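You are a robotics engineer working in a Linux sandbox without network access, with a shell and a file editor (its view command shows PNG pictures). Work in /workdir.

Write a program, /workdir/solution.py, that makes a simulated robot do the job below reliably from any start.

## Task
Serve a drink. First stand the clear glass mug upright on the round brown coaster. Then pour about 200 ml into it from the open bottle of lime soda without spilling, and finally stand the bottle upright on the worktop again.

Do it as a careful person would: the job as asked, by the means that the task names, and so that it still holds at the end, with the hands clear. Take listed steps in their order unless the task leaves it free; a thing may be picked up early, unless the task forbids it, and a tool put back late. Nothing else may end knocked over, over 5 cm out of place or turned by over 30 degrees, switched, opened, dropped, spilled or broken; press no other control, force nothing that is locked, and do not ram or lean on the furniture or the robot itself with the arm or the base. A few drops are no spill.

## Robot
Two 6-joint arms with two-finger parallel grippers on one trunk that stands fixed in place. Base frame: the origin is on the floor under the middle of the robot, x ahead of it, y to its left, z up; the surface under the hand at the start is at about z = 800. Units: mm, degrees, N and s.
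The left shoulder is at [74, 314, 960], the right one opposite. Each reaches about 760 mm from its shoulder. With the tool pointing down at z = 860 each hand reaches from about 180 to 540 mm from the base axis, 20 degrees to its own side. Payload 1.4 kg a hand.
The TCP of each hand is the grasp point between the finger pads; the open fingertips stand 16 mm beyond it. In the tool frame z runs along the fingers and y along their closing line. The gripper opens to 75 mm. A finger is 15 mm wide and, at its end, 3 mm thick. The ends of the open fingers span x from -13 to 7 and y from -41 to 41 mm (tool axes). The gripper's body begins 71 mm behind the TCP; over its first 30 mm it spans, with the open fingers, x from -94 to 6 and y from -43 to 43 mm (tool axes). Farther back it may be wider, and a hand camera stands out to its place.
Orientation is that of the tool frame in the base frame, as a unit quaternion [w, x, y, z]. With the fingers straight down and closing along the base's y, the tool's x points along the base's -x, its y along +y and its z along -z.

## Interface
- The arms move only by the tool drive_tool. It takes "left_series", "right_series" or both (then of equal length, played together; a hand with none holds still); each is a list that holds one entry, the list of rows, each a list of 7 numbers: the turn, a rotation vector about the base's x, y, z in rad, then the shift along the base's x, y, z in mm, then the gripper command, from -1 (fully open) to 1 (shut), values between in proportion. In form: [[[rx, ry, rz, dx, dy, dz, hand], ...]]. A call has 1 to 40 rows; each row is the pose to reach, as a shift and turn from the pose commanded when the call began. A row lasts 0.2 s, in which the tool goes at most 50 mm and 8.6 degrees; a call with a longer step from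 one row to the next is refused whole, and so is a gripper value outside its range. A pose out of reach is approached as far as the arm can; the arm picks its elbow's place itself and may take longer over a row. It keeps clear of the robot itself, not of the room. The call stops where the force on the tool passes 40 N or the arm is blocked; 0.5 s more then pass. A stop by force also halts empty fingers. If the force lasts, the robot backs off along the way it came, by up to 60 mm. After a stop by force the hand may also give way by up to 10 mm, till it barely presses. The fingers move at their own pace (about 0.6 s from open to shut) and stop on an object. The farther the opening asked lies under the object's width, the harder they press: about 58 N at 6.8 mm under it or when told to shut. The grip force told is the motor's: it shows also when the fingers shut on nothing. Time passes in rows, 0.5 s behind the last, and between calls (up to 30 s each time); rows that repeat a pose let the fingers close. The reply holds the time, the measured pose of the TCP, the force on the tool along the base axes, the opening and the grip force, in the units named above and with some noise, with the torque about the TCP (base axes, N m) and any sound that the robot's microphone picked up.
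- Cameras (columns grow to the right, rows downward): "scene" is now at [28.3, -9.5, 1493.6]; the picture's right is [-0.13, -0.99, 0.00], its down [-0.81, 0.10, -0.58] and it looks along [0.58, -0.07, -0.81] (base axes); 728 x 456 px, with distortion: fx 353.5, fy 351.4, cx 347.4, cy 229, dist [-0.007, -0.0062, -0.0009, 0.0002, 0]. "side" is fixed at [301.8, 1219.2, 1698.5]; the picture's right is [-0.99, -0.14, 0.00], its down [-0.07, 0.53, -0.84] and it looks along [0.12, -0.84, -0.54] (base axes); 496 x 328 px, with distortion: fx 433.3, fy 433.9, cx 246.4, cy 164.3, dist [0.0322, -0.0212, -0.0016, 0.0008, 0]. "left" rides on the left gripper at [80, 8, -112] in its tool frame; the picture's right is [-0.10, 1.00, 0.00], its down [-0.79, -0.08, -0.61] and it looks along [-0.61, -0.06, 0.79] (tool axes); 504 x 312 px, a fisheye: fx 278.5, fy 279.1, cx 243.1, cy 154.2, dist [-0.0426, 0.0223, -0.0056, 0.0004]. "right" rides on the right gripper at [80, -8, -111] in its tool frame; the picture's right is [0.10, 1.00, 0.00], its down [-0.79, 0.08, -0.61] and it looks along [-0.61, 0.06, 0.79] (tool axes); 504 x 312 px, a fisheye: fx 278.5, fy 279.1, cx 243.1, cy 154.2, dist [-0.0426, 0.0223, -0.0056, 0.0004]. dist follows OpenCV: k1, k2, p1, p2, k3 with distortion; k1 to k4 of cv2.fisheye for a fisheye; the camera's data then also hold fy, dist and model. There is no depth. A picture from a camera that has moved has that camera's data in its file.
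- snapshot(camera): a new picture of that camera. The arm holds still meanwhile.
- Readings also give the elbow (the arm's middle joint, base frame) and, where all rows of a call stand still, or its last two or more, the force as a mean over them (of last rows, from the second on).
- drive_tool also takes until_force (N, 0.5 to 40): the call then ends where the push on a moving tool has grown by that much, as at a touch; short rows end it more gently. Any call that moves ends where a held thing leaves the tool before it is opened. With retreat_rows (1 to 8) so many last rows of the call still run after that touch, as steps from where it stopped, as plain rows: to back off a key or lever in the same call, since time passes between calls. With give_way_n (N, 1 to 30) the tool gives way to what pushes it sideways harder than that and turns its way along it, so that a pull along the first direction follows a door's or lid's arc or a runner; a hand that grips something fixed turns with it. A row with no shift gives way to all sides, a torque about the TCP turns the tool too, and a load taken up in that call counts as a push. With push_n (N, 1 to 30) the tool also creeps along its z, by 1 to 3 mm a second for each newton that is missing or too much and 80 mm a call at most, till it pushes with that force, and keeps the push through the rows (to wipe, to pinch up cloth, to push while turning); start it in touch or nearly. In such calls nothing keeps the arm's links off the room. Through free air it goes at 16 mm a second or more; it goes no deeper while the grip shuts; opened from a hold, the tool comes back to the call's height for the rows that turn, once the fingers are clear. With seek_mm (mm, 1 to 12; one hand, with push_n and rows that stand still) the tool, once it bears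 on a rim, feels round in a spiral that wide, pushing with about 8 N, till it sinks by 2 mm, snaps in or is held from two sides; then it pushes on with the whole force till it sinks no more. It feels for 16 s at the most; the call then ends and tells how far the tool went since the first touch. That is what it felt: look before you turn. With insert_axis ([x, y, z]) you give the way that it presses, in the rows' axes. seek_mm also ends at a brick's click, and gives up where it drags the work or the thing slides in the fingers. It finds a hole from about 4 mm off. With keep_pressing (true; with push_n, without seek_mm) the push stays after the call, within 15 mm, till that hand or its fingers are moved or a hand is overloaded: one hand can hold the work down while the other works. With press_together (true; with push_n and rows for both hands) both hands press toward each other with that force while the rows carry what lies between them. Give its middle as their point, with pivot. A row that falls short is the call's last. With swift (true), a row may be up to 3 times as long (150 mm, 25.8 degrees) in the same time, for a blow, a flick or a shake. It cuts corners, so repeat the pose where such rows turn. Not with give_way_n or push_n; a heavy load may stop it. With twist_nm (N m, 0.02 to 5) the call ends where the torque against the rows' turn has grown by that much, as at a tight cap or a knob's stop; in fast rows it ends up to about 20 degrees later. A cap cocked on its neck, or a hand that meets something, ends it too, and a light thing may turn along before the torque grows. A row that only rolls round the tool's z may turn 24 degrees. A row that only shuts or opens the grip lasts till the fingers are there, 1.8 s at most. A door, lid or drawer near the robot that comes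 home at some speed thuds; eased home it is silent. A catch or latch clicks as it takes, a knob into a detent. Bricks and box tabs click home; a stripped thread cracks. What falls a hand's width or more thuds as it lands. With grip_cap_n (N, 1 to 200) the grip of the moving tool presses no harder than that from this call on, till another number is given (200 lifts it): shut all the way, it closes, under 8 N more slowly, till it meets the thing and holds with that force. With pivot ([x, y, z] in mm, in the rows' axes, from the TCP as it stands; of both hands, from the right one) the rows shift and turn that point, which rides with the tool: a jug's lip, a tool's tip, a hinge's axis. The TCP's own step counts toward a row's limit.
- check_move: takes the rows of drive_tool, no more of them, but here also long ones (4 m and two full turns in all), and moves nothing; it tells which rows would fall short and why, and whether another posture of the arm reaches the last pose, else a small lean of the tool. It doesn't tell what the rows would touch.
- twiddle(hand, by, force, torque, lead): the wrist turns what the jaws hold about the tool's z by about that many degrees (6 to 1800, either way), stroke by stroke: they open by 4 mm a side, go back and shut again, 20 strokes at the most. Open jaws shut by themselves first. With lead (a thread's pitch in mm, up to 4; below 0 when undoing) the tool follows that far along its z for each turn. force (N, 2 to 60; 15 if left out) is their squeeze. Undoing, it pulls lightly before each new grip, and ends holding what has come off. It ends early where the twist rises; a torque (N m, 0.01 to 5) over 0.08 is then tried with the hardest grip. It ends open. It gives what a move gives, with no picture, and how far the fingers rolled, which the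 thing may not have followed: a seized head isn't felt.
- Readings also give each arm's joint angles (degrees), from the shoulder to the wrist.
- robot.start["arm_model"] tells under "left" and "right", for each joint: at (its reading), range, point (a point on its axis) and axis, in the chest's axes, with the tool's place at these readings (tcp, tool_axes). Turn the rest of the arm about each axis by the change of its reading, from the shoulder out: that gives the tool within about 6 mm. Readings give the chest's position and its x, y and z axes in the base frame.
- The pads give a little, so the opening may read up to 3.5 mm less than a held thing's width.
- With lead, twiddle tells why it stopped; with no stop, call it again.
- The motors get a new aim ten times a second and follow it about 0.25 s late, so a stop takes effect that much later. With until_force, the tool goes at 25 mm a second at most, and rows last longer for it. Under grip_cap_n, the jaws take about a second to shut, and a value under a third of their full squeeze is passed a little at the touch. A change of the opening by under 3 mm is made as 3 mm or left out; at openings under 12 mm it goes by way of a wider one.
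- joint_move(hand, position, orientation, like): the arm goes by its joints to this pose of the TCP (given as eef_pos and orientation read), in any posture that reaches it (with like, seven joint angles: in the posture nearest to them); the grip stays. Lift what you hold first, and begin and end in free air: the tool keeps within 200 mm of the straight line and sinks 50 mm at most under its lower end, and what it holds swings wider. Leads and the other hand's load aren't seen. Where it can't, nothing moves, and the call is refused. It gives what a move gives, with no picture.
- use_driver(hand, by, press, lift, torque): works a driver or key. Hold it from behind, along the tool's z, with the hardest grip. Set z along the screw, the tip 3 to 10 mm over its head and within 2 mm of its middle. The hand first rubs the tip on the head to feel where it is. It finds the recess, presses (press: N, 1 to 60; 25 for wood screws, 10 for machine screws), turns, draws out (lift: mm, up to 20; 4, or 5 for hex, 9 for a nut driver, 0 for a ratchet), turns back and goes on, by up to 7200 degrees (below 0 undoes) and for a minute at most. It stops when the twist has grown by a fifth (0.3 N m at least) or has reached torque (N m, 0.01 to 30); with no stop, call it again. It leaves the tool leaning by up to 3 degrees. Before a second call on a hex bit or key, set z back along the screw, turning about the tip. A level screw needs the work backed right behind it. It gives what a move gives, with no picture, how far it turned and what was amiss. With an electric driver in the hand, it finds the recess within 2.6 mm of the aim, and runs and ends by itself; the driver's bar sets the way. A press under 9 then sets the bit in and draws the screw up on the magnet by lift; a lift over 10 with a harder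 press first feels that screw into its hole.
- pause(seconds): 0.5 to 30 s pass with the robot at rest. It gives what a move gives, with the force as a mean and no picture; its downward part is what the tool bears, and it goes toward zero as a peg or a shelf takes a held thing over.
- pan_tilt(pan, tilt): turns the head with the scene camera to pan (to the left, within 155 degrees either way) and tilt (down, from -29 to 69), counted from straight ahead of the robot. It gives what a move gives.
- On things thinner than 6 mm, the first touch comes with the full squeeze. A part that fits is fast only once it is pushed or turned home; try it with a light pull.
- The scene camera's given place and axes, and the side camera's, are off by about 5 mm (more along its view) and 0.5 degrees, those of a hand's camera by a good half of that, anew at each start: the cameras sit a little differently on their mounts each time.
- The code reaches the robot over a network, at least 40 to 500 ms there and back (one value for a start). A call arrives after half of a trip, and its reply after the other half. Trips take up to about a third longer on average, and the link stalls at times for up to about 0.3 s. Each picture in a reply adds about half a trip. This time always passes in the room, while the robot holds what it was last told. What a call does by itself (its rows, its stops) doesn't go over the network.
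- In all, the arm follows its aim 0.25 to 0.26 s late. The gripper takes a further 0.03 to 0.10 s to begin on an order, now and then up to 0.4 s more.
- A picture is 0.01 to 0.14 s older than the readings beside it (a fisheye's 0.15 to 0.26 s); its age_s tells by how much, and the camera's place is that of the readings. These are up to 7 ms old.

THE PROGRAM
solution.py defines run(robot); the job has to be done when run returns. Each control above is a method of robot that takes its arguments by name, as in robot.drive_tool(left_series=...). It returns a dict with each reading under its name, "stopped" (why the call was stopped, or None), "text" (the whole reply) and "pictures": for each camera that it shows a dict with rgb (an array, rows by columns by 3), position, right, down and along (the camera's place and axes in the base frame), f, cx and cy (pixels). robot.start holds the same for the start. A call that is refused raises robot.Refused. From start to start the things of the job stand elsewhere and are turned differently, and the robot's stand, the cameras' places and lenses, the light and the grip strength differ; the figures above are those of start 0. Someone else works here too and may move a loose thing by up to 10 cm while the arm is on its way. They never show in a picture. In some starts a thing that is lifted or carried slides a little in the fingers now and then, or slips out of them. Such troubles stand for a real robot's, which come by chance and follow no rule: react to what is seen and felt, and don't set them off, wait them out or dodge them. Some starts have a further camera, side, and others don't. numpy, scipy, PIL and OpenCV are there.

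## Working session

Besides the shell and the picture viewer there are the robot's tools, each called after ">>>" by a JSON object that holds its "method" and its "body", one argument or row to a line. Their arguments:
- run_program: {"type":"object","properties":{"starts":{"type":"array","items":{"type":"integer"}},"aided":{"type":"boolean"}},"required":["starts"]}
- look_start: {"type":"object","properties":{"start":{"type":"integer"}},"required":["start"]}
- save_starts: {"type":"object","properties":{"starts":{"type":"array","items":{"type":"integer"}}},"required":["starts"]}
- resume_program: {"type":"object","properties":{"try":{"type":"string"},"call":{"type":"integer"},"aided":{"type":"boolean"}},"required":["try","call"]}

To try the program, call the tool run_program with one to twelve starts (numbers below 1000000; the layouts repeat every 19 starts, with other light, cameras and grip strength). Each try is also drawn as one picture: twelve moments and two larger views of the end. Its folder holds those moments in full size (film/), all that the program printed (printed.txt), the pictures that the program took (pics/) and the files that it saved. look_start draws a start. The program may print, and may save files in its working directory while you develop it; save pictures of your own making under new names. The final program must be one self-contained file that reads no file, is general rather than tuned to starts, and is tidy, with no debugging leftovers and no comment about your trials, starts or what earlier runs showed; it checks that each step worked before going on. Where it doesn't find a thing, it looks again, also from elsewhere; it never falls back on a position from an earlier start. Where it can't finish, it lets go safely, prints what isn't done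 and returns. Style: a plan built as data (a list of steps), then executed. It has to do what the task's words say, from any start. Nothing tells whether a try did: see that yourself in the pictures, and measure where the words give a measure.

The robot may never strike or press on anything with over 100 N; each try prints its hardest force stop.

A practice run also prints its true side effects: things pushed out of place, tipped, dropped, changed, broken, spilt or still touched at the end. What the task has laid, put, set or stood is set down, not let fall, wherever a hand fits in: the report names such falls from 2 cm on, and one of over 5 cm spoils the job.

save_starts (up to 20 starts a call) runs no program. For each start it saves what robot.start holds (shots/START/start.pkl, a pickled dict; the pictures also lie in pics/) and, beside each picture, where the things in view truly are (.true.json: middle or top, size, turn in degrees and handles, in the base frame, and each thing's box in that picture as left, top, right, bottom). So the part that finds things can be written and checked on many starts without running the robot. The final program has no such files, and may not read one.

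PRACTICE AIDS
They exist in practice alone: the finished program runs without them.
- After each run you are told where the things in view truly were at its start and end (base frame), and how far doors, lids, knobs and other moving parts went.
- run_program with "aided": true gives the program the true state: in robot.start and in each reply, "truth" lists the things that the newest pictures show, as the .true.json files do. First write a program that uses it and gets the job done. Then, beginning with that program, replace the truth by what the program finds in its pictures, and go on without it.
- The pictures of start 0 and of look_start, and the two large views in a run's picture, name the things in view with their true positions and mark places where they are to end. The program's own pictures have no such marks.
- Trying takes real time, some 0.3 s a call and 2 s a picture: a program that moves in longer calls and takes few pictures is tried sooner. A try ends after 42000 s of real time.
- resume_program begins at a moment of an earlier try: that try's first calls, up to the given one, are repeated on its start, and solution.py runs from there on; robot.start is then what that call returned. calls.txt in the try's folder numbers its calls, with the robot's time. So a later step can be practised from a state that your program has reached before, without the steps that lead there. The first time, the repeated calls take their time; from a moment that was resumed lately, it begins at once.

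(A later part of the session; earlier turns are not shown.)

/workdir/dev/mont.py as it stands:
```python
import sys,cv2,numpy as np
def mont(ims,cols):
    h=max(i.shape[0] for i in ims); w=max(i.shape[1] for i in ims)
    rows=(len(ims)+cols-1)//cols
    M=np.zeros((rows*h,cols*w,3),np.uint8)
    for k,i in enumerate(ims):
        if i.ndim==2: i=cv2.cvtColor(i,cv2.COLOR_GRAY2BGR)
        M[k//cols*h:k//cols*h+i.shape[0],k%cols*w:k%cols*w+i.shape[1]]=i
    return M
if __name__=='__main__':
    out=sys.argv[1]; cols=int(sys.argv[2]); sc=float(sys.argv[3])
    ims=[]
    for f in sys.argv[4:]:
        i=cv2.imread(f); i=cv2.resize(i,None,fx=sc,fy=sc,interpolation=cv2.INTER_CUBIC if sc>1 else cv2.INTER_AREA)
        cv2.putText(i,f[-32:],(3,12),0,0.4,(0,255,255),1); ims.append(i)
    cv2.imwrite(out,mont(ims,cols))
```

```bash
cd /workdir/dev; cat p/f_job.py
```

```text
# ---------------------------------------------------------------- the job

MUG_WEIGHT, BOTTLE_WEIGHT, SODA_WEIGHT = 2.6, 4.7, 0.01  # N, and N a ml
PINCH_HEIGHT, PINCH_RADIUS = 83.0, 36.0  # on the mug's wall
CLASP_HEIGHT, CLASP_PITCH, CLASP_FORCE = 90.0, 68.0, 22.0  # on the thin plastic bottle
CARRY_HEIGHT = 28.0
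HEAD = (3.0, 52.0)  # pan and tilt
PARKED = {"left": pose(aim(30, 20), [300, 440, 1070]), "right": pose(aim(-10, 15), [340, -350, 1070])}
WORK_AREA = (np.array([500.0, 0.0, TOP]), 470.0)
SHOVE = 130.0  # how far round its last place a thing is looked for

# For each tilt of the bottle: how far its lip is short of the mug's middle, and the room kept from the mug.
TILTS, LIP_SHORT, LIP_ROOM = np.array(
    [[0, 130, 25], [15, 85, 25], [30, 48, 22], [40, 30, 20], [50, 16, 16], [60, 7, 11], [65, 4, 9], [70, 3, 9],
     [75, 3, 9], [80, 4, 9], [85, 5, 9], [90, 5, 9], [95, 5, 9]], float).T
DRY_TILT, FIRST_TILT, SURE_TILT, LAST_TILT = 50.0, 64.0, 87.0, 95.0
ML_A_DEGREE = 24.0  # while the soda runs
AFTERFLOW = 0.6  # what still runs after a picture, as a share of what ran since the one before


class Job:
    """The robot, and what is known of the things. A thing's place is the middle of its foot."""

    def __init__(self, robot):
        self.robot = robot
        self.left, self.right = Arm(robot, "left"), Arm(robot, "right")
        self.worktop = self.head_pose = None
        self.mug = self.coaster = self.bottle = None
        self.held = None  # the pose of the thing in a hand, in the tool's frame
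        self.held_gap = None
        self.direction = None  # in which the bottle is tipped
        self.tilt = 0.0
        self.served, self.empty_wall = 0.0, None

    def head_view(self):
        return View(self.robot.snapshot(camera="scene")["pictures"]["scene"])

    def mug_obstacle(self):
        return [(self.mug, MUG_BULK)]

    def bottle_obstacle(self):
        return [(self.bottle, BOTTLE_BULK)]

    def obstacles(self):
        return self.mug_obstacle() + self.bottle_obstacle()

    def mug_on_coaster(self):
        return self.mug is not None and apart(self.mug, self.coaster) < 15

    def holds(self, arm):
        return arm.load is not NO_LOAD and abs(arm.gap - self.held_gap) < 3.5


def tool_before(foot, heading, pitch, back, height, aside=0.0):
    return pose(aim(heading, pitch), foot - back * along(heading) + aside * along(heading + 90) + height * UP)


def rise(arm):
    """Straight up above everything, the fingers swinging outward where the reach asks for it."""
    start, path = arm.pose, []
    outward = along(arm.heading_to(start[:3, 3]) - 90)
    for z in np.arange(start[2, 3] + 15, PARKED[arm.side][2, 3] + 15, 25):
        options = [pose(turn(outward, swing) @ start[:3, :3], at_height(start[:3, 3], z)) for swing in range(0, 50, 3)]
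        path.append(next((T for T in options if arm.reaches(T)), options[0]))
    if path:
        arm.follow(path)


def park(job):
    for arm in (job.left, job.right):
        if steps_between(arm.pose, PARKED[arm.side], 40, 10) > 1:
            rise(arm)
            arm.move(PARKED[arm.side], 40)


def far_views(job):
    """The worktop from the head, then from the hands, then with the head turned to either side."""
    for pan in (0, 25, -25):
        job.robot.pan_tilt(pan=HEAD[0] + pan, tilt=HEAD[1])
        view = job.head_view()
        if job.worktop is None:
            job.worktop = WorktopMap(view)
        elif pan:
            job.worktop.align(view, within=1.5)
        keep(view)  #dev
        yield view
        if not pan:
            yield job.right.look(job.worktop)
            yield job.left.look(job.worktop)


def find_mug(job, view, near, within):
    """The mug on the worktop or on the coaster; where it was last is the likelier place."""
    found = [search(view, clear_mug_score, at_height(near, TOP), within, [(job.bottle, 68), (job.coaster, 45)])]
    if apart(near, job.coaster) < within + 45:
        found.append(search(view, mug_score, job.coaster + COASTER_HEIGHT * UP, 45))
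    note("mug", *[x for f in found for x in f])  #dev
    return max(((foot, score + 0.1 * (job.mug is not None and length(foot - job.mug) < 20)) for foot, score in found),
               key=lambda place: place[1])


def survey(job):
    job.coaster = job.bottle = mug = None
    surest = 0.45
    for view in far_views(job):
        if job.coaster is None:
            foot, score = search(view, coaster_score, *WORK_AREA)
            note("coaster", foot, score)  #dev
            job.coaster = foot if score > 0.45 else None
        if job.bottle is None:
            foot, score = search(view, label_score, *WORK_AREA)
            note("bottle", foot, score)  #dev
            job.bottle = foot if score > 0.18 else None
        if job.coaster is not None and job.bottle is not None:
            foot, score = find_mug(job, view, *WORK_AREA)
            if score > surest:
                mug, surest = foot, score
            if surest > 0.62:
                break
    job.mug = mug
    job.robot.pan_tilt(pan=HEAD[0], tilt=HEAD[1])


def all_found(job):
    return all(foot is not None for foot in (job.coaster, job.bottle, job.mug))


def pinch_pose(foot, heading, pitch, side, above=0.0):
    return tool_before(foot, heading, pitch, 0, PINCH_HEIGHT + above, side * PINCH_RADIUS)


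def pinch_heading(job, foot, pitch, sides):
    """A heading from which the left hand gets at the mug's wall here, and the room that it leaves."""
    def room(heading):
        poses = [pinch_pose(foot, heading, pitch, side, above) for side in sides for above in (0, 60)]
        poses.append(tool_before(foot, heading, pitch, 85, 125))
        return clearance(poses, hand_balls(Arm.OPEN), job.bottle_obstacle()) if job.left.reaches(*poses) else 0

    headings = job.left.heading_to(foot) + np.array([0, -15, 15, -30, 30, -45, 45])
    return best_of(headings, room, 25, "the mug cannot be reached")


def pinch_pitch(job):
    """The steepest pitch at which the left hand reaches both the mug and the coaster."""
    for pitch in (40, 46, 52):
        if job.left.reaches(*[pinch_pose(foot, job.left.heading_to(foot), pitch, side, 70)
                              for foot in (job.mug, job.coaster) for side in (-1, 1)]):
            return pitch
    return 58


def look_at_mug(job, goal, within):
    """Looks from a pose and updates the mug's place; gives the view and whether the mug had stayed."""
    travel(job.left, goal, job.obstacles())
    view, before = job.left.look(job.worktop), job.mug
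    foot, score = find_mug(job, view, before, within)
    require(score > 0.42, "the mug is not where it was")
    job.mug = foot
    return view, apart(foot, before) < 20


def reach_for_mug(job):
    """Brings the open left hand over the mug's wall, on the side away from the handle."""
    arm = job.left
    arm.fingers(Arm.OPEN)
    for _ in range(4):
        pitch = pinch_pitch(job)
        heading = pinch_heading(job, job.mug, pitch, (-1, 1))
        overlook = next((T for T in (tool_before(job.mug, heading, 25, back, 175) for back in range(90, 250, 20))
                         if arm.reaches(T)), PARKED["left"])
        high, stayed = look_at_mug(job, overlook, SHOVE)
        if not stayed:
            continue
        low, stayed = look_at_mug(job, tool_before(job.mug, heading, pitch, 85, 125), SHOVE)
        if not stayed:
            continue
        handle = max(handle_bearing(high, job.mug), handle_bearing(low, job.mug), key=lambda found: found[1])[0]
        note("handle", handle, handle_bearing(high, job.mug), handle_bearing(low, job.mug))  #dev
        side = -1 if along(handle) @ along(heading + 90) > 0 else 1
        job.goal = pinch_pose(job.mug, heading, pitch, side)
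        arm.opening = 48
        arm.move(shifted(job.goal, 40 * UP), 20)
        arm.settle(shifted(job.goal, 40 * UP), 4)
        seen, score = fit([(arm.look(), mug_score)], standing(job.mug), (3, 3, 1))
        note("last look", seen[:3, 3] - job.mug, score)  #dev
        if score > 0.2 and apart(seen[:3, 3], job.mug) < 12:
            return
        arm.opening = Arm.OPEN
    raise Trouble("the mug does not stay in its place")


def pick_up_mug(job):
    arm = job.left
    arm.move(job.goal, 10)
    arm.settle(job.goal, 3)
    arm.fingers(0, grip_cap_n=45)
    arm.fingers(0)
    note("gap", arm.gap)  #dev
    require(2 < arm.gap < 12, "the fingers missed the mug's wall")
    closing = arm.pose[:3, 1]
    across = closing @ (job.mug - arm.pose[:3, 3])
    foot = at_height(job.mug + (math.copysign(PINCH_RADIUS, across) - across) * closing, job.mug[2])
    job.held, job.held_gap = np.linalg.inv(arm.pose) @ pose(turn(UP, bearing(arm.pose[:3, 2])), foot), arm.gap
    arm.lift(Load(MUG_WEIGHT + job.served * SODA_WEIGHT, apply(job.held, 42 * UP)), CARRY_HEIGHT)


def holding(job, foot, heading):
    """The tool's pose when the held thing stands here and the fingers point along the heading."""
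    return pose(turn(UP, heading), foot) @ np.linalg.inv(job.held)


def place_mug(job):
    arm = job.left
    pitch = math.degrees(math.acos(-arm.pose[2, 2]))
    side = -np.sign(job.held[1, 3])
    carried = ring_balls([(0, 31), (30, 79), (80, 79), (MUG_HEIGHT, 40)], job.held)
    for _ in range(3):
        heading = pinch_heading(job, job.coaster, pitch, [side])
        hover = holding(job, job.coaster + CARRY_HEIGHT * UP, heading)
        travel(arm, hover, job.bottle_obstacle(), carried, 18)
        require(job.holds(arm), "the mug slipped out")
        arm.look(job.worktop)
        view = job.head_view()
        keep(view)  #dev
        foot, score = search(view, coaster_score, job.coaster, SHOVE)
        note("coaster", foot, score)  #dev
        if score < 0.45 or apart(foot, job.coaster) < 12:
            break
        job.coaster = foot
    job.mug = job.coaster + COASTER_HEIGHT * UP
    arm.settle(hover, 2.5)
    require(job.holds(arm), "the mug slipped out")
    arm.set_down(holding(job, job.mug, heading))
    release_mug(job)


def release_mug(job):
    """Opens by stages, since a finger that springs open drags the mug along."""
    for opening in (14, 26, 48):
        job.left.fingers(opening)
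    job.left.move(shifted(job.left.pose, 55 * UP), 15)
    job.left.opening = Arm.OPEN


def watch_mug(job):
    """Puts the left camera where it sees the level, facing the bottle's mouth as it will pour."""
    arm = job.left
    for _ in range(3):
        job.direction = job.right.heading_to(job.mug) + 75
        goal = tool_before(job.mug, job.direction - 165, 42, 118, 129)
        travel(arm, goal, job.obstacles())
        see_mug_and_coaster(job, arm.look(job.worktop))
        if not job.mug_on_coaster() or steps_between(arm.pose, goal, 12, 4) < 1:
            return


def see_mug_and_coaster(job, view):
    foot, score = search(view, coaster_score, job.coaster, SHOVE)
    note("coaster", foot, score)  #dev
    require(score > 0.35, "the coaster is not where it was")
    job.coaster = foot
    foot, score = find_mug(job, view, job.mug, SHOVE)
    require(score > 0.42, "the mug is not where it was")
    job.mug = foot


def clasp_pose(foot, heading, back=0.0, above=0.0):
    return tool_before(foot, heading, CLASP_PITCH, back, CLASP_HEIGHT + above)


def clasp_heading(job, foot):
    def room(heading):
        poses = [clasp_pose(foot, heading, back, above) for back, above in ((85, 25), (45, 0), (0, 0), (0, 50))]
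        poses.append(tool_before(foot, heading, 50, 120, 200))
        return clearance(poses, hand_balls(Arm.OPEN), job.mug_obstacle()) if job.right.reaches(*poses) else 0

    headings = job.right.heading_to(foot) + np.array([0, 12, -12, 24, -24, 36, -36, 48, -48, 60])
    return best_of(headings, room, 25, "the bottle cannot be reached")


def reach_for_bottle(job):
    """Brings the open right hand in line with the bottle, just short of it."""
    arm = job.right
    arm.fingers(Arm.OPEN)
    for _ in range(4):
        heading = clasp_heading(job, job.bottle)
        travel(arm, tool_before(job.bottle, heading, 50, 120, 200), job.obstacles())
        view, before = arm.look(job.worktop), job.bottle
        job.bottle, score = search(view, bottle_score, before, SHOVE)
        note("bottle", job.bottle, score)  #dev
        require(score > 0.45, "the bottle is not where it was")
        if apart(job.bottle, before) > 25:
            continue
        for back, above, within in ((85, 25, 10), (45, 0, 4), (40, 0, 2)):
            goal = clasp_pose(job.bottle, heading, back, above)
            arm.move(goal, 18)
            arm.settle(goal, within)
            seen, score = fit([(arm.look(), bottle_score)], standing(job.bottle), 5, 1.5, 110, soft=4)
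            error = apply(seen, 110 * UP) - job.bottle - 110 * UP
            note("bottle seen off", error, np.degrees(seen[:2, 2]), score)  #dev
            if score < 0.55 or length(error) > 25:
                break
            arm.shift -= error
        else:
            job.heading = heading
            return
    raise Trouble("the bottle does not stay in its place")


def pick_up_bottle(job):
    arm, goal = job.right, clasp_pose(job.bottle, job.heading)
    arm.settle(clasp_pose(job.bottle, job.heading, 38), 2)
    arm.move(goal, 10)
    arm.settle(goal, 3)
    arm.look()  #dev
    arm.fingers(0, grip_cap_n=CLASP_FORCE)
    arm.fingers(0)
    note("gap", arm.gap)  #dev
    require(52 < arm.gap < 68, "the fingers missed the bottle")
    closing = arm.pose[:3, 1]
    job.bottle = at_height(job.bottle - (closing @ (job.bottle + CLASP_HEIGHT * UP - arm.pose[:3, 3])) * closing, TOP)
    job.held, job.held_gap = np.linalg.inv(arm.pose) @ pose(turn(UP, job.heading), job.bottle), arm.gap
    job.correction = arm.twist, arm.shift.copy()
    arm.look()  #dev
    arm.lift(Load(BOTTLE_WEIGHT - job.served * SODA_WEIGHT, apply(job.held, 80 * UP)), CARRY_HEIGHT)
    arm.look()  #dev


def tipped_bottle(job, tilt, above, spin):
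    """The tool's pose with the bottle's lip so far above the mug's rim. As the bottle tips, the hand goes
    round toward its upper side by up to spin degrees, which keeps the lower finger off the mug."""
    tipped = turn(UP, job.direction) @ turn([0, 1, 0], tilt)
    lip = job.mug - np.interp(tilt, TILTS, LIP_SHORT) * along(job.direction) + (MUG_HEIGHT + above) * UP
    spun = tipped @ turn(UP, np.interp(tilt, [0, 60], [15, spin]) - 90)
    return pose(spun, lip - tipped @ [MOUTH_RADIUS, 0, BOTTLE_HEIGHT]) @ np.linalg.inv(job.held)


def plan_pour(job):
    """Finds the lowest way for the lip that clears the mug and the worktop and is within reach."""
    balls = np.vstack([hand_balls(job.held_gap), bottle_balls(job)])

    def lowest(tilt, room, spin):
        above = 16.0
        for _ in range(8):
            lacking = room - clearance([tipped_bottle(job, tilt, above, spin)], balls, job.mug_obstacle(),
                                       floor=TOP + CARRY_HEIGHT - room)
            above += max(lacking, 0)
        return above

    for job.spin in range(70, 15, -5):
        job.lip_heights = [lowest(tilt, room, job.spin) for tilt, room in zip(TILTS, LIP_ROOM)]
        if job.right.reaches(*[pouring(job, tilt) for tilt in TILTS]):
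            note("pour plan", job.spin, np.array(job.lip_heights))  #dev
            return
    raise Trouble("the mug is out of the right hand's reach")


def pouring(job, tilt):
    return tipped_bottle(job, tilt, np.interp(tilt, TILTS, job.lip_heights), job.spin)


def tip_to(job, tilt, degrees_a_row):
    n = int(1.5 * abs(tilt - job.tilt) / degrees_a_row) + 1
    tilts, job.tilt = job.tilt + (tilt - job.tilt) * eased(n), tilt
    job.right.follow([pouring(job, t) for t in tilts])


def bottle_balls(job):
    heights = np.r_[0:140:20, 140:BOTTLE_HEIGHT + 1:6]
    return ring_balls([*zip(heights, np.interp(heights, *BOTTLE_OUTSIDE.T)), NECK_RING], job.held)


def bring_bottle(job):
    arm = job.right
    plan_pour(job)
    travel(arm, pouring(job, 0), job.mug_obstacle(), bottle_balls(job), 15)
    require(job.holds(arm), "the bottle slipped out")
    arm.settle(pouring(job, 0), 5)
    arm.look()  #dev
    tip_to(job, DRY_TILT, 3)


def aim_bottle(job):
    """Sees from the left hand and the head how the tipped bottle truly lies, and puts it right."""
    arm = job.right
    for _ in range(4):
        arm.settle(pouring(job, DRY_TILT), 2)
        near, far = job.left.look(), job.head_view()
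        keep(far)  #dev
        mug, score = fit([(near, mug_score), (far, mug_score)], standing(job.mug), (3, 3, 0))
        note("mug off", mug[:3, 3] - job.mug, score)  #dev
        require(score > 0.35, "the mug is not where it was")
        job.mug = mug[:3, 3]
        expected = arm.pose @ job.held
        seen, score = fit([(near, bottle_score), (near, ring_score), (far, ring_score)], expected, 5, 3, 150, soft=4)
        grip = CLASP_HEIGHT * UP
        note("bottle off", apply(seen, grip) - apply(expected, grip), apply(seen, BOTTLE_HEIGHT * UP) - apply(expected, BOTTLE_HEIGHT * UP), np.degrees(rotvec(expected[:3, :3].T @ seen[:3, :3])), score)  #dev
        require(score > 0.3, "the bottle cannot be seen")
        arm.shift += apply(seen, grip) - apply(expected, grip)
        job.held = np.linalg.inv(arm.pose) @ seen
        plan_pour(job)
        if length(apply(seen, BOTTLE_HEIGHT * UP) - apply(pouring(job, DRY_TILT) @ job.held, BOTTLE_HEIGHT * UP)) < 5:
            return
        arm.move(pouring(job, DRY_TILT), 8)
    raise Trouble("the bottle's mouth does not stay over the mug")


def measure_soda(job):
    """Reads the level in the mug; gives what has come since the last time."""
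    view, before = job.left.look(), job.served
    job.served = millilitres(far_wall(view, job.mug), job.empty_wall)
    job.right.load = job.right.load._replace(weight=BOTTLE_WEIGHT - job.served * SODA_WEIGHT)
    note("tilt", job.tilt, "served", job.served)  #dev
    return job.served - before


def let_foam_sink(job):
    measure_soda(job)
    for _ in range(10):
        job.robot.pause(seconds=2.5)
        if measure_soda(job) > -1:
            return


def pour(job):
    """Tips the bottle by ever smaller steps as the soda nears the serving, tips it back and checks the level."""
    tilt = FIRST_TILT
    tip_to(job, tilt, 2)
    job.right.settle(pouring(job, tilt), 2)
    if not job.served:
        job.empty_wall = far_wall(job.left.look(), job.mug)
    for _ in range(3):
        lacking = SERVING - job.served
        while lacking > 6:
            require(job.holds(job.right), "the bottle slipped out")
            require(tilt < (LAST_TILT if job.served else SURE_TILT), "too little soda shows in the mug")
            tilt += np.clip(0.75 * lacking / ML_A_DEGREE, 0.3, 2 if job.served else 3)
            tip_to(job, tilt, 1 if tilt - job.tilt < 4 else 3)
            gained = measure_soda(job)
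            lacking = SERVING - job.served - AFTERFLOW * gained
        tip_to(job, FIRST_TILT - 4, 7)
        let_foam_sink(job)
        if not unserved(job):
            return
        tilt -= 1


def stand_bottle(job):
    arm = job.right
    tip_to(job, 0, 4)
    arm.twist, arm.shift = job.correction
    hover = holding(job, job.bottle + CARRY_HEIGHT * UP, job.heading)
    travel(arm, hover, job.mug_obstacle(), bottle_balls(job), 15)
    require(job.holds(arm), "the bottle slipped out")
    arm.settle(hover, 3)
    arm.look()  #dev
    arm.set_down(holding(job, job.bottle, job.heading))
    release_bottle(job)


def release_bottle(job):
    arm = job.right
    if arm.gap > 52:
        arm.fingers(66)
        arm.fingers(Arm.OPEN)
    arm.move(shifted(arm.pose, -85 * along(bearing(arm.pose[:3, 2])) + 25 * UP), 15)
    arm.opening = Arm.OPEN


def bottle_stands(job):
    foot, score = search(job.right.look(), bottle_score, job.bottle, 50)
    note("stands", foot - job.bottle, score)  #dev
    return score > 0.4


def let_go(job):
    """Stands what a hand holds where it is, and draws that hand back."""
    for arm, release in ((job.left, release_mug), (job.right, release_bottle)):
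        if job.holds(arm):
            if job.tilt:
                tip_to(job, 0, 4)
            foot = (arm.pose @ job.held)[:3, 3]
            on_coaster = apart(foot, job.coaster) < COASTER_RADIUS
            arm.set_down(holding(job, at_height(foot, TOP + on_coaster * COASTER_HEIGHT), bearing(arm.pose[:3, 2])))
        if arm.opening < Arm.OPEN:
            arm.load, arm.trim = NO_LOAD, np.zeros(6)
            release(job)
    job.tilt = 0.0


Step = namedtuple("Step", "name needed act worked")


def always(job):
    return True


def mug_misplaced(job):
    return not job.mug_on_coaster()


def unserved(job):
    return job.served < 0.94 * SERVING


PLAN = [
    Step("clear the view", always, park, always),
    Step("find the mug, the coaster and the bottle", always, survey, all_found),
    Step("reach for the mug", mug_misplaced, reach_for_mug, always),
    Step("pick up the mug", mug_misplaced, pick_up_mug, lambda job: job.holds(job.left)),
    Step("stand the mug on the coaster", lambda job: job.holds(job.left), place_mug, always),
    Step("look at the mug on the coaster", always, watch_mug, Job.mug_on_coaster),
    Step("reach for the bottle", unserved, reach_for_bottle, always),
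    Step("pick up the bottle", unserved, pick_up_bottle, lambda job: job.holds(job.right)),
    Step("bring the bottle to the mug", unserved, bring_bottle, lambda job: job.holds(job.right)),
    Step("aim the bottle", unserved, aim_bottle, lambda job: job.holds(job.right)),
    Step("pour", unserved, pour, lambda job: not unserved(job)),
    Step("stand the bottle on the worktop", lambda job: job.holds(job.right), stand_bottle, bottle_stands),
    Step("look at the mug again", always, lambda job: see_mug_and_coaster(job, job.left.look()), Job.mug_on_coaster),
    Step("draw the hands clear", always, park, always),
]
RETREAT = [
    Step("let go", always, let_go, always),
    Step("draw the hands clear", always, park, always),
]


def attempt(job, steps):
    """Runs the steps that are needed; gives those that are left when one of them goes wrong."""
    for k, step in enumerate(steps):
        try:
            if step.needed(job):
                job.robot.tag = step.name; note("==", step.name)  #dev
                step.act(job)
                require(step.worked(job), "the check after it failed")
        except (Trouble, job.robot.Refused) as trouble:
            print(f"Trouble in the step '{step.name}': {trouble}")
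            note("TROUBLE", step.name, trouble)  #dev
            return steps[k:]
    return []


def run(robot):
    job = Job(robot)
    for _ in range(6):
        undone = attempt(job, PLAN)
        if not undone:
            print(f"Done: the mug stands on the coaster with about {job.served:.0f} ml in it.")
            return
        for _ in range(3):
            if not attempt(job, RETREAT):
                break
    print("Not done:", "; ".join(step.name for step in undone))
```

```bash
cd /workdir/dev; cat util.py v3.py devhead.py devtail.py; ls ../runs; cat t_reach.py
```

```text
import sys,pickle,json,glob; sys.path.insert(0,'/workdir/dev')
import numpy as np, cv2
from mont import mont
np.set_printoptions(suppress=True,precision=2,linewidth=170)
def load(run):
    f=glob.glob(f'/workdir/runs/{run}*/log.pkl')[0]
    return pickle.load(open(f,'rb'))
def shots(log,cam=None):
    out=[]
    for i,(n,kw,r,tag) in enumerate(log):
        for c,p in (r.get('pictures') or {}).items():
            if cam in (None,c): out.append((i,c,p,r,tag))
    return out
def truth(r): return {t['name']:t for t in r.get('truth',[])}
def save(name,ims,cols): cv2.imwrite(f'/workdir/dev/{name}.png',cv2.cvtColor(mont(ims,cols),cv2.COLOR_RGB2BGR))
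def gam(im,g=0.55,k=1.0): return (np.clip(k*im/255.,0,1)**g*255).astype(np.uint8)
def big(im,s): return cv2.resize(im,None,fx=s,fy=s,interpolation=cv2.INTER_CUBIC)
def facing(cam,foot,half=90,lo=-30,hi=130,s=4):
    """picture resampled on the vertical plane through foot that faces the camera"""
    v=foot-cam.pose[:3,3]; v[2]=0; v/=np.linalg.norm(v); r=np.array([v[1],-v[0],0])
    a,h=np.meshgrid(np.arange(-half,half,1/s),np.arange(hi,lo,-1/s))
    uv=cam.project(foot+a[...,None]*r+h[...,None]*np.array([0,0,1.])).astype(np.float32)
    im=cv2.remap(cam.rgb,uv[...,0],uv[...,1],cv2.INTER_CUBIC)
    def to(P):
        d=P-cam.pose[:3,3]; t=((foot-cam.pose[:3,3])@v)/(d@v); Q=cam.pose[:3,3]+d*t[...,None]-foot
        return np.stack([(Q@r+half)*s,(hi-Q[...,2])*s],-1)
    return im,to
def ticks(im,half,lo,hi,s):
    for h in range(lo//10*10+10,hi,10):
        y=int((hi-h)*s); cv2.line(im,(0,y),(8,y),(255,255,0)); cv2.putText(im,str(h),(9,y+4),0,0.35,(255,255,0))
    for a in range(-half//10*10+10,half,10):
        x=int((a+half)*s); cv2.line(im,(x,0),(x,8),(255,255,0)); cv2.putText(im,str(a),(x-8,20),0,0.3,(255,255,0))
    return im
def overlay(cam,curves,box=None,s=4,g=0.7,k=1.0,margin=15,col=(255,0,0),flip=None):
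    uv=[cam.project(c).reshape(-1,2) for c in curves]; A=np.vstack(uv)
    H,W=cam.rgb.shape[:2]
    x0,y0,x1,y1=box or (int(max(0,A[:,0].min()-margin)),int(max(0,A[:,1].min()-margin)),int(min(W,A[:,0].max()+margin)),int(min(H,A[:,1].max()+margin)))
    im=big(gam(cam.rgb[y0:y1,x0:x1],g,k),s).copy()
    for p in A: cv2.circle(im,(int(round((p[0]-x0+.5)*s-.5)),int(round((p[1]-y0+.5)*s-.5))),1,col,-1)
    return im[::-1,::-1].copy() if (cam.fisheye if flip is None else flip) else im
def posesof(run): return pickle.load(open(glob.glob(f'/workdir/runs/{run}*/poses.pkl')[0],'rb'))
def lastreading(log,i):
    return next(log[k][2] for k in range(i,-1,-1) if 'right_finger_gap' in log[k][2])
def toolpose(r,side):
    from scipy.spatial.transform import Rotation
    w,x,y,z=r[side+'_orientation']; T=np.eye(4); T[:3,:3]=Rotation.from_quat([x,y,z,w]).as_matrix(); T[:3,3]=r[side+'_eef_pos']; return T
def draw(v,curves,box=None,s=3,g=0.6,cols=((255,0,0),(0,255,0),(0,200,255))):
    H,W=v.grey.shape; x0,y0,x1,y1=box or (0,0,W,H)
    im=big(gam(v.rgb0[y0:y1,x0:x1],g),s).copy()
    for k,c in enumerate(curves):
        for p in v.project(np.vstack([a.reshape(-1,3) for a in c])): cv2.circle(im,(int(round((p[0]-x0+.5)*s-.5)),int(round((p[1]-y0+.5)*s-.5))),1,cols[k%3],-1)
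    return im[::-1,::-1].copy() if v.fisheye else im
def view(log,poses,i):
    from lib import View
    p=list(log[i][2]['pictures'].values())[0]; v=View(p); v.rgb0=p['rgb']
    if i in poses: v.pose=poses[i]
    return v
def sub(f,a,b):
    s=open(f).read(); assert s.count(a)==1,(f,a,s.count(a)); open(f,'w').write(s.replace(a,b))
def between(f,a,b,new):
    s=open(f).read(); i=s.index(a); k=s.index(b,i) if b else len(s); open(f,'w').write(s[:i]+new+s[k:])
from util import *; from lib import *
import re
def mugfoot(run,i):
    """the program's mug place at log index i, rebuilt from the notes"""
    foot=None
    for l in open(glob.glob(f'/workdir/runs/{run}*/notes.txt')[0]):
        if int(l.split()[0])>i: break
        vs=[np.array([float(x) for x in m.split()]) for m in re.findall(r'\[([-\d\. ]+)\]',l)]
        if ' mug off ' in l: foot=foot+vs[0]
        elif ' L1 mug ' in l: foot=vs[-1]
    return foot
def pourshots(run):
    log=load(run); P=posesof(run); return log,P,[s[0] for s in shots(log,'left') if s[4]=='pour']
if __name__=='__main__':
    ims=[]; ds=[]
    for run,idx in eval(sys.argv[1]):
        log,P,S=pourshots(run); ref=view(log,P,S[0])
        for i in idx:
            foot=mugfoot(run,i); v=view(log,P,i); v.rgb=v.rgb0; t=truth(log[i][2]).get('bottle of lime soda',{}).get('tilt')
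            im,to=facing(v,foot,48,-20,150,2); im=ticks(gam(im,0.7),48,-20,150,2); cv2.putText(im,f'{run[4:]} {i} {t}',(30,335),0,0.45,(255,255,0)); ims.append(im)
            d=blur(v.light-ref.light,0.7); v.rgb=np.clip(100+300*d,0,255).astype(np.uint8)[...,None].repeat(3,2)
            im,to=facing(v,foot,48,-20,110,2); ds.append(ticks(im,48,-20,110,2))
    n=int(sys.argv[2]); rows=[]
    for k in range(0,len(ims),n):
        r=np.vstack([np.hstack(ims[k:k+n]),np.hstack(ds[k:k+n])]); rows.append(np.pad(r,((0,0),(0,192*n-r.shape[1]),(0,0))))
    cv2.imwrite('m1.png',np.vstack(rows)[...,::-1])
VERBOSE = 2
def _fmt(a):
    if isinstance(a, np.ndarray): return "[" + " ".join("%.1f" % x for x in a.ravel()) + "]"
    if isinstance(a, (float, np.floating)): return "%.2f" % a
    return str(a)
def note(*args, level=1):
    REC.notes.append((len(REC.log), level, " ".join(_fmt(a) for a in args)))
    if not hasattr(REC, "start"): print(*map(_fmt, args))
def keep(view, **more):
    REC.poses[len(REC.log) - 1] = view
class REC: notes = []; log = []; poses = {}
import pickle, traceback
class Rec:
    def __init__(self, robot):
        self._r = robot; self.start = robot.start; self.Refused = robot.Refused; self.log = [("start", {}, robot.start, "")]; self.tag = ""
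        self.notes = []; self.poses = {}
    def __getattr__(self, name):
        f = getattr(self._r, name)
        def call(**kw):
            r = f(**kw); self.log.append((name, kw, r, self.tag)); return r
        return call
_run = run
def run(robot):
    global REC
    REC = Rec(robot)
    try: _run(REC)
    except Exception: traceback.print_exc(); note("CRASH", traceback.format_exc())
    finally:
        pickle.dump(REC.log, open("log.pkl", "wb"))
        pickle.dump({i: v.pose for i, v in REC.poses.items()}, open("poses.pkl", "wb"))
        t = 0; clock = []
        for e in REC.log: t = e[2].get("clock", t); clock.append(t)
        open("notes.txt", "w").write("".join(f"{i:3d} {clock[i-1]:5.0f} L{l} {s}\n" for i, l, s in REC.notes))
002_start0
003_start0
004_start1
005_start0
006_start1
007_start0
008_start1
009_start1
010_start1
011_start11
011_start12
011_start13
011_start18
011_start5
011_start9
import sys,time; sys.path.insert(0,'/workdir/dev')
from util import *; import lib; from lib import *
lib.note=lambda *a,**k: None
for s in map(int,sys.argv[1:]):
    d=pickle.load(open(f'/workdir/shots/{s}/start.pkl','rb'))
    T={}
    for f in glob.glob(f'/workdir/shots/{s}/pics/*.true.json'):
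        for t in json.load(open(f))['things']: T[t['name']]=t
    class R: start=d
    j=Job(R); m=T['glass mug']; t0=time.time()
    j.mug=at_height(np.array(m['centre'])-19.5*along(m['yaw']),TOP); j.coaster=at_height(np.array(T['coaster']['centre']),TOP); j.bottle=at_height(np.array(T['bottle of lime soda']['centre']),TOP)
    p=pinch_pitch(j); h=pinch_heading(j,j.mug,p,(-1,1))-j.left.heading_to(j.mug); h2=pinch_heading(j,j.coaster,p,(-1,1))-j.left.heading_to(j.coaster)
    j.mug=j.coaster+6*UP; j.direction=j.right.heading_to(j.mug)+75
    W=tool_before(j.mug,j.direction-165,42,118,129)
    hb=clasp_heading(j,j.bottle); j.held=np.linalg.inv(clasp_pose(j.bottle,hb))@pose(turn(UP,hb),j.bottle)
    j.held_gap=60; plan_pour(j); P=[pouring(j,t) for t in range(5,96,10)]
    LB=hand_balls(75); Lp=apply(W,LB[:,:3]); RB=np.vstack([hand_balls(60),ring_balls([(z,np.interp(z,*BOTTLE_OUTSIDE.T)) for z in range(0,215,15)],j.held)])
    hh=min((np.linalg.norm(apply(T_,RB[:,:3])[:,None]-Lp,axis=-1)-RB[:,3:]-LB[:,3]).min() for T_ in P)
    print(s,'pitch',p,'dh %.0f %.0f'%(h,h2),'watch',j.left.reaches(W),'%.0f'%clearance([W],LB,j.obstacles()),'clasp %.0f'%(hb-j.right.heading_to(j.bottle)),'pour',''.join('.' if j.right.reaches(T_) else 'X' for T_ in P),
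      j.spin,np.round(j.lip_heights[4:]).astype(int),'hands %.0f'%hh,'%.1fs'%(time.time()-t0))
```

```bash
cd /workdir/runs; for s in 11 12 13 9 5 18; do echo "=== $s"; grep -E "level|tilt|==|TROUBLE" 011_start$s/notes.txt | awk '{printf "%s | ", $0} END {print ""}' | cut -c1-3500; done
```

```text
=== 11
  1     0 L1 == clear the view |   5     8 L1 == find the mug, the coaster and the bottle |   8    12 L1 == reach for the mug |  19    28 L1 == pick up the mug |  23    38 L1 == stand the mug on the coaster |  35    61 L1 == look at the mug on the coaster |  37    63 L1 == reach for the bottle |  47    78 L1 == pick up the bottle |  55    88 L1 == bring the bottle to the mug |  59   102 L1 == aim the bottle |  67   108 L1 == pour |  74   118 L1 tilt 67.00 served 0.00 |  76   120 L1 level 21.00 full 0.20 |  76   120 L1 tilt 70.00 served 46.81 |  78   122 L1 level 21.50 full 0.20 |  78   122 L1 tilt 72.00 served 48.62 |  80   124 L1 level 22.00 full 0.20 |  80   124 L1 tilt 74.00 served 50.44 |  82   126 L1 level 22.50 full 0.29 |  82   126 L1 tilt 76.00 served 52.26 |  84   128 L1 level 29.00 full 0.44 |  84   128 L1 tilt 78.00 served 76.62 |  86   130 L1 level 35.50 full 0.54 |  86   130 L1 tilt 80.00 served 102.12 |  88   132 L1 level 44.00 full 0.53 |  88   132 L1 tilt 82.00 served 136.98 |  90   133 L1 level 50.00 full 0.56 |  90   133 L1 tilt 83.32 served 162.05 |  92   135 L1 level 56.50 full 0.56 |  92   135 L1 tilt 84.03 served 189.27 |  94   137 L1 level 56.50 full 0.57 |  94   137 L1 tilt 60.00 served 189.27 |  96   141 L1 level 56.00 full 0.55 |  96   141 L1 tilt 60.00 served 187.18 |  98   144 L1 level 53.00 full 0.35 |  98   144 L1 tilt 60.00 served 174.61 | 100   148 L1 level 53.00 full 0.34 | 100   148 L1 tilt 60.00 served 174.61 | 102   152 L1 level 53.00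 full 0.39 | 102   152 L1 tilt 83.83 served 174.61 | 104   153 L1 level 52.50 full 0.34 | 104   153 L1 tilt 84.62 served 172.52 | 106   155 L1 level 55.00 full 0.35 | 106   155 L1 tilt 85.52 served 182.99 | 108   156 L1 level 52.50 full 0.32 | 108   156 L1 tilt 85.85 served 172.52 | 110   157 L1 level 56.00 full 0.33 | 110   157 L1 tilt 86.91 served 187.18 | 112   160 L1 level 56.50 full 0.32 | 112   160 L1 tilt 60.00 served 189.27 | 114   163 L1 level 54.00 full 0.32 | 114   163 L1 tilt 60.00 served 178.80 | 116   167 L1 level 54.50 full 0.34 | 116   167 L1 tilt 60.00 served 180.89 | 118   171 L1 level 56.50 full 0.32 | 118   171 L1 tilt 86.50 served 189.27 | 120   173 L1 level 56.00 full 0.33 | 120   173 L1 tilt 60.00 served 187.18 | 122   177 L1 level 55.00 full 0.35 | 122   177 L1 tilt 60.00 served 182.99 | 124   180 L1 level 54.50 full 0.34 | 124   180 L1 tilt 60.00 served 180.89 | 126   184 L1 level 54.50 full 0.35 | 126   184 L1 tilt 60.00 served 180.89 | 126   184 L1 TROUBLE pour the check after it failed | 126   184 L1 == let go | 132   201 L1 == draw the hands clear | 136   213 L1 == clear the view | 136   213 L1 == find the mug, the coaster and the bottle | 139   217 L1 == look at the mug on the coaster | 141   222 L1 == reach for the bottle | 152   238 L1 == pick up the bottle | 164   254 L1 == bring the bottle to the mug | 167   262 L1 == aim the bottle | 181   275 L1 == pour | 186   282 L1 level 54.00 full 0.36 | 186   282 L1 tilt 64.60 served 178.80 | 188   284 L1 level 54.00 full 0.37 | 188   284 L1 tilt 65.30 served 178.80 | 190   286 L1 level 54.00 full 0.35 | 190   286 L1 tilt 65.96 served 178.80 | 192   287 L1 level 54.00 full 0.36 | 192   287 L1 tilt 66.62 served 178.80 | 194   288 L1 level 54.50 full 0.37 | 194   288 L1 tilt 67.29 served 180.89 | 196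   290 L1 level 54.00 full 0.37 | 196   290 L1 tilt 67.84 served 178.80 | 198   291 L1 level 54.00 full 0.35 | 198   291 L1 tilt 68.55 served 178.80 | 200   292 L1 level 54.00 full 0.36 | 200   292 L1 til
=== 12
  1     0 L1 == clear the view |   5     8 L1 == find the mug, the coaster and the bottle |   8    12 L1 == reach for the mug |  15    23 L1 == pick up the mug |  21    34 L1 == stand the mug on the coaster |  33    55 L1 == look at the mug on the coaster |  35    57 L1 TROUBLE look at the mug on the coaster the check after it failed |  35    57 L1 == let go |  35    57 L1 == draw the hands clear |  37    64 L1 == clear the view |  37    64 L1 == find the mug, the coaster and the bottle |  40    67 L1 == look at the mug on the coaster |  42    72 L1 TROUBLE look at the mug on the coaster the check after it failed |  42    72 L1 == let go |  42    72 L1 == draw the hands clear |  44    78 L1 == clear the view |  44    78 L1 == find the mug, the coaster and the bottle |  47    82 L1 == look at the mug on the coaster |  49    86 L1 TROUBLE look at the mug on the coaster the check after it failed |  49    86 L1 == let go |  49    86 L1 == draw the hands clear |  51    93 L1 == clear the view |  51    93 L1 == find the mug, the coaster and the bottle |  54    96 L1 == reach for the mug |  61   108 L1 == pick up the mug |  66   117 L1 == stand the mug on the coaster |  77   132 L1 == look at the mug on the coaster |  79   134 L1 == reach for the bottle |  89   150 L1 == pick up the bottle |  97   160 L1 == bring the bottle to the mug | 100   173 L1 == aim the bottle | 105   176 L1 TROUBLE aim the bottle the bottle cannot be seen | 105   176 L1 == let go | 111   193 L1 == draw the hands clear | 115   204 L1 == clear the view | 115   204 L1 == find the mug, the coaster and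 the bottle | 118   208 L1 == look at the mug on the coaster | 120   212 L1 == reach for the bottle | 129   226 L1 == pick up the bottle | 137   236 L1 == bring the bottle to the mug | 140   245 L1 == aim the bottle | 148   250 L1 == pour | 153   256 L1 tilt 67.00 served 0.00 | 155   258 L1 tilt 70.00 served 0.00 | 157   260 L1 tilt 73.00 served 0.00 | 159   261 L1 tilt 76.00 served 0.00 | 161   263 L1 level 17.50 full 0.20 | 161   263 L1 tilt 79.00 served 34.37 | 163   265 L1 level 22.00 full 0.20 | 163   265 L1 tilt 81.00 served 50.44 | 165   266 L1 level 28.00 full 0.64 | 165   266 L1 tilt 83.00 served 72.79 | 167   268 L1 level 39.50 full 0.73 | 167   268 L1 tilt 85.00 served 118.31 | 169   269 L1 level 47.50 full 0.77 | 169   269 L1 tilt 86.70 served 151.60 | 171   270 L1 level 54.00 full 0.75 | 171   270 L1 tilt 87.59 served 178.80 | 173   272 L1 level 54.00 full 0.71 | 173   272 L1 tilt 60.00 served 178.80 | 175   276 L1 level 54.00 full 0.75 | 175   276 L1 tilt 60.00 served 178.80 | 177   279 L1 level 54.50 full 0.39 | 177   279 L1 tilt 87.25 served 180.89 | 179   280 L1 level 55.50 full 0.39 | 179   280 L1 tilt 87.81 served 185.08 | 181   281 L1 level 57.00 full 0.40 | 181   281 L1 tilt 88.20 served 191.37 | 183   283 L1 level 59.00 full 0.35 | 183   283 L1 tilt 60.00 served 199.76 | 185   287 L1 level 59.50 full 0.37 | 185   287 L1 tilt 60.00 served 201.85 | 185   287 L1 == stand the bottle on the worktop | 194   308 L1 == look at the mug again | 195   308 L1 == draw the hands clear | 
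=== 13
  1     0 L1 == clear the view |   5     9 L1 == find the mug, the coaster and the bottle |   8    13 L1 == reach for the mug |  19    29 L1 == pick up the mug |  23    37 L1 == stand the mug on the coaster |  35    58 L1 == look at the mug on the coaster |  37    60 L1 == reach for the bottle |  47    74 L1 == pick up the bottle |  58    86 L1 == bring the bottle to the mug |  61    95 L1 == aim the bottle |  71   102 L1 == pour |  76   108 L1 tilt 67.00 served 0.00 |  78   110 L1 tilt 70.00 served 0.00 |  80   112 L1 tilt 73.00 served 0.00 |  82   114 L1 tilt 76.00 served 0.00 |  84   116 L1 tilt 79.00 served 0.00 |  86   118 L1 level 19.50 full 0.20 |  86   118 L1 tilt 82.00 served 41.44 |  88   120 L1 level 19.50 full 0.20 |  88   120 L1 tilt 84.00 served 41.44 |  90   122 L1 level 30.00 full 0.70 |  90   122 L1 tilt 86.00 served 80.48 |  92   123 L1 level 41.50 full 0.72 |  92   123 L1 tilt 88.00 served 126.56 |  94   125 L1 level 49.50 full 0.71 |  94   125 L1 tilt 89.43 served 159.96 |  96   126 L1 level 54.50 full 0.71 |  96   126 L1 tilt 90.06 served 180.89 |  98   127 L1 level 58.00 full 0.67 |  98   127 L1 tilt 90.36 served 195.56 | 100   129 L1 level 57.50 full 0.68 | 100   129 L1 tilt 60.00 served 193.47 | 102   133 L1 level 57.50 full 0.68 | 102   133 L1 tilt 60.00 served 193.47 | 102   133 L1 == stand the bottle on the worktop | 112   153 L1 == look at the mug again | 113   153 L1 == draw the hands clear | 
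=== 9
  1     0 L1 == clear the view |   5     8 L1 == find the mug, the coaster and the bottle |   8    12 L1 == reach for the mug |  15    24 L1 == pick up the mug |  20    33 L1 == stand the mug on the coaster |  31    52 L1 == look at the mug on the coaster |  33    54 L1 == reach for the bottle |  42    66 L1 == pick up the bottle |  50    76 L1 == bring the bottle to the mug |  53    86 L1 == aim the bottle |  61    92 L1 == pour |  67    99 L1 tilt 67.00 served 0.00 |  69   101 L1 tilt 70.00 served 0.00 |  71   103 L1 level 19.00 full 0.20 |  71   103 L1 tilt 73.00 served 39.66 |  73   105 L1 level 21.00 full 0.20 |  73   105 L1 tilt 75.00 served 46.81 |  75   106 L1 level 21.50 full 0.20 |  75   106 L1 tilt 77.00 served 48.62 |  77   108 L1 level 25.50 full 0.65 |  77   108 L1 tilt 79.00 served 63.35 |  79   110 L1 level 32.00 full 0.79 |  79   110 L1 tilt 81.00 served 88.27 |  81   112 L1 level 40.50 full 0.74 |  81   112 L1 tilt 83.00 served 122.42 |  83   113 L1 level 47.50 full 0.72 |  83   113 L1 tilt 84.78 served 151.60 |  85   114 L1 level 53.50 full 0.68 |  85   114 L1 tilt 85.75 served 176.70 |  87   116 L1 level 60.00 full 0.70 |  87   116 L1 tilt 86.05 served 203.95 |  89   118 L1 level 60.00 full 0.67 |  89   118 L1 tilt 60.00 served 203.95 |  91   122 L1 level 59.50 full 0.67 |  91   122 L1 tilt 60.00 served 201.85 |  93   125 L1 level 55.50 full 0.37 |  93   125 L1 tilt 60.00 served 185.08 |  95   128 L1 level 55.50 full 0.39 |  95   128 L1 tilt 60.00 served 185.08 |  97   132 L1 level 56.00 full 0.39 |  97   132 L1 tilt 85.52 served 187.18 |  99   133 L1 level 57.50 full 0.38 |  99   133 L1 tilt 85.88 served 193.47 | 101   136 L1 level 59.00 full 0.40 | 101   136 L1 tilt 60.00 served 199.76 | 103   139 L1 level 58.00 full 0.36 | 103   139 L1 tilt 60.00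 served 195.56 | 105   143 L1 level 58.00 full 0.35 | 105   143 L1 tilt 60.00 served 195.56 | 105   143 L1 == stand the bottle on the worktop | 115   164 L1 == look at the mug again | 116   164 L1 == draw the hands clear | 
=== 5
  1     0 L1 == clear the view |   5     9 L1 == find the mug, the coaster and the bottle |   8    13 L1 == reach for the mug |  15    24 L1 == pick up the mug |  20    34 L1 == stand the mug on the coaster |  32    54 L1 == look at the mug on the coaster |  34    56 L1 == reach for the bottle |  44    70 L1 == pick up the bottle |  55    84 L1 == bring the bottle to the mug |  59    96 L1 == aim the bottle |  62    97 L1 == pour |  66   103 L1 tilt 67.00 served 0.00 |  68   105 L1 tilt 70.00 served 0.00 |  70   107 L1 level 22.00 full 0.20 |  70   107 L1 tilt 73.00 served 50.44 |  72   109 L1 level 25.50 full 0.20 |  72   109 L1 tilt 75.00 served 63.35 |  74   111 L1 level 27.00 full 0.20 |  74   111 L1 tilt 77.00 served 68.99 |  76   113 L1 level 25.00 full 0.48 |  76   113 L1 tilt 79.00 served 61.48 |  78   115 L1 level 32.00 full 0.58 |  78   115 L1 tilt 81.00 served 88.27 |  80   117 L1 level 41.50 full 0.62 |  80   117 L1 tilt 83.00 served 126.56 |  82   119 L1 level 48.50 full 0.61 |  82   119 L1 tilt 84.58 served 155.78 |  84   120 L1 level 54.50 full 0.60 |  84   120 L1 tilt 85.41 served 180.89 |  86   122 L1 level 54.00 full 0.58 |  86   122 L1 tilt 60.00 served 178.80 |  88   126 L1 level 54.00 full 0.59 |  88   126 L1 tilt 60.00 served 178.80 |  90   130 L1 level 52.50 full 0.37 |  90   130 L1 tilt 85.07 served 172.52 |  92   131 L1 level 52.50 full 0.36 |  92   131 L1 tilt 86.05 served 172.52 |  94   133 L1 level 52.50 full 0.34 |  94   133 L1 tilt 86.91 served 172.52 |  96   134 L1 level 52.50 full 0.35 |  96   134 L1 tilt 87.77 served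 172.52 |  98   136 L1 level 60.00 full 0.35 |  98   136 L1 tilt 88.63 served 203.95 | 100   138 L1 level 58.00 full 0.31 | 100   138 L1 tilt 60.00 served 195.56 | 102   142 L1 level 54.50 full 0.34 | 102   142 L1 tilt 60.00 served 180.89 | 104   146 L1 level 54.50 full 0.33 | 104   146 L1 tilt 60.00 served 180.89 | 106   150 L1 level 71.50 full 0.32 | 106   150 L1 tilt 88.22 served 252.31 | 108   152 L1 level 70.50 full 0.32 | 108   152 L1 tilt 60.00 served 248.10 | 110   156 L1 level 55.00 full 0.32 | 110   156 L1 tilt 60.00 served 182.99 | 112   160 L1 level 70.50 full 0.34 | 112   160 L1 tilt 60.00 served 248.10 | 112   160 L1 == stand the bottle on the worktop | 122   181 L1 == look at the mug again | 123   181 L1 == draw the hands clear | 
=== 18
  1     0 L1 == clear the view |   5     8 L1 == find the mug, the coaster and the bottle |   8    11 L1 == reach for the mug |  15    22 L1 == pick up the mug |  21    32 L1 == stand the mug on the coaster |  32    50 L1 == look at the mug on the coaster |  34    52 L1 == reach for the bottle |  43    65 L1 == pick up the bottle |  54    77 L1 == bring the bottle to the mug |  57    87 L1 == aim the bottle |  64    90 L1 == pour |  68    95 L1 tilt 67.00 served 0.00 |  70    97 L1 tilt 70.00 served 0.00 |  72    99 L1 tilt 73.00 served 0.00 |  74   100 L1 level 18.00 full 0.20 |  74   100 L1 tilt 76.00 served 36.13 |  76   102 L1 level 19.50 full 0.20 |  76   102 L1 tilt 78.00 served 41.44 |  78   103 L1 level 22.00 full 0.20 |  78   103 L1 tilt 80.00 served 50.44 |  80   105 L1 level 21.00 full 0.20 |  80   105 L1 tilt 82.00 served 46.81 |  82   106 L1 level 20.50 full 0.20 |  82   106 L1 tilt 84.00 served 45.01 |  84   108 L1 level 24.50 full 0.69 |  84   108 L1 tilt 86.00 served 59.62 |  86   109 L1 level 34.50 full 0.73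 |  86   109 L1 tilt 88.00 served 98.13 |  88   111 L1 level 43.50 full 0.72 |  88   111 L1 tilt 90.00 served 134.89 |  90   112 L1 level 51.00 full 0.75 |  90   112 L1 tilt 91.35 served 166.24 |  92   113 L1 level 55.00 full 0.74 |  92   113 L1 tilt 91.81 served 182.99 |  94   114 L1 level 58.50 full 0.74 |  94   114 L1 tilt 92.11 served 197.66 |  96   116 L1 level 58.00 full 0.73 |  96   116 L1 tilt 60.00 served 195.56 |  98   119 L1 level 58.00 full 0.69 |  98   119 L1 tilt 60.00 served 195.56 |  98   119 L1 == stand the bottle on the worktop | 108   140 L1 == look at the mug again | 109   140 L1 == draw the hands clear | 
```

```bash
cd /workdir/dev; python v3.py "[('011_start5',[70,74,76,80,84,88,90,98,104,112]),('011_start18',[74,80,84,88,94,98])]" 8; python -c "
import cv2; print(cv2.imread('m1.png').shape)"
```

```text
(377, 1508, 3)Traceback (most recent call last):
  File "/workdir/dev/v3.py", line 19, in <module>
    foot=mugfoot(run,i); v=view(log,P,i); v.rgb=v.rgb0; t=truth(log[i][2]).get('bottle of lime soda',{}).get('tilt')
                           ~~~~^^^^^^^^^
  File "/workdir/dev/util.py", line 55, in view
    p=list(log[i][2]['pictures'].values())[0]; v=View(p); v.rgb0=p['rgb']
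      ~~~~~~~~~~~~~~~~~~~~~~~~~~~~~~~~~~~~^^^
IndexError: list index out of range
```

View /workdir/dev/m1.png

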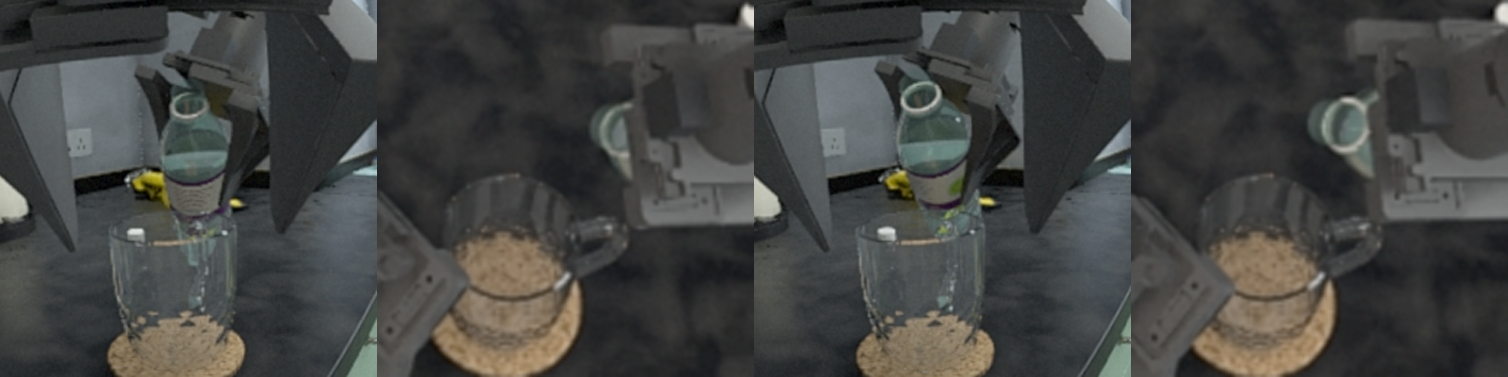

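```bash
cd /workdir/dev; python v3.py "[('011_start5',[69,73,75,79,83,87,89,97,103,111]),('011_start18',[73,79,83,87,93,97])]" 8; python -c "
import cv2; print(cv2.imread('m1.png').shape)"
```

```text
(1200, 1536, 3)
```

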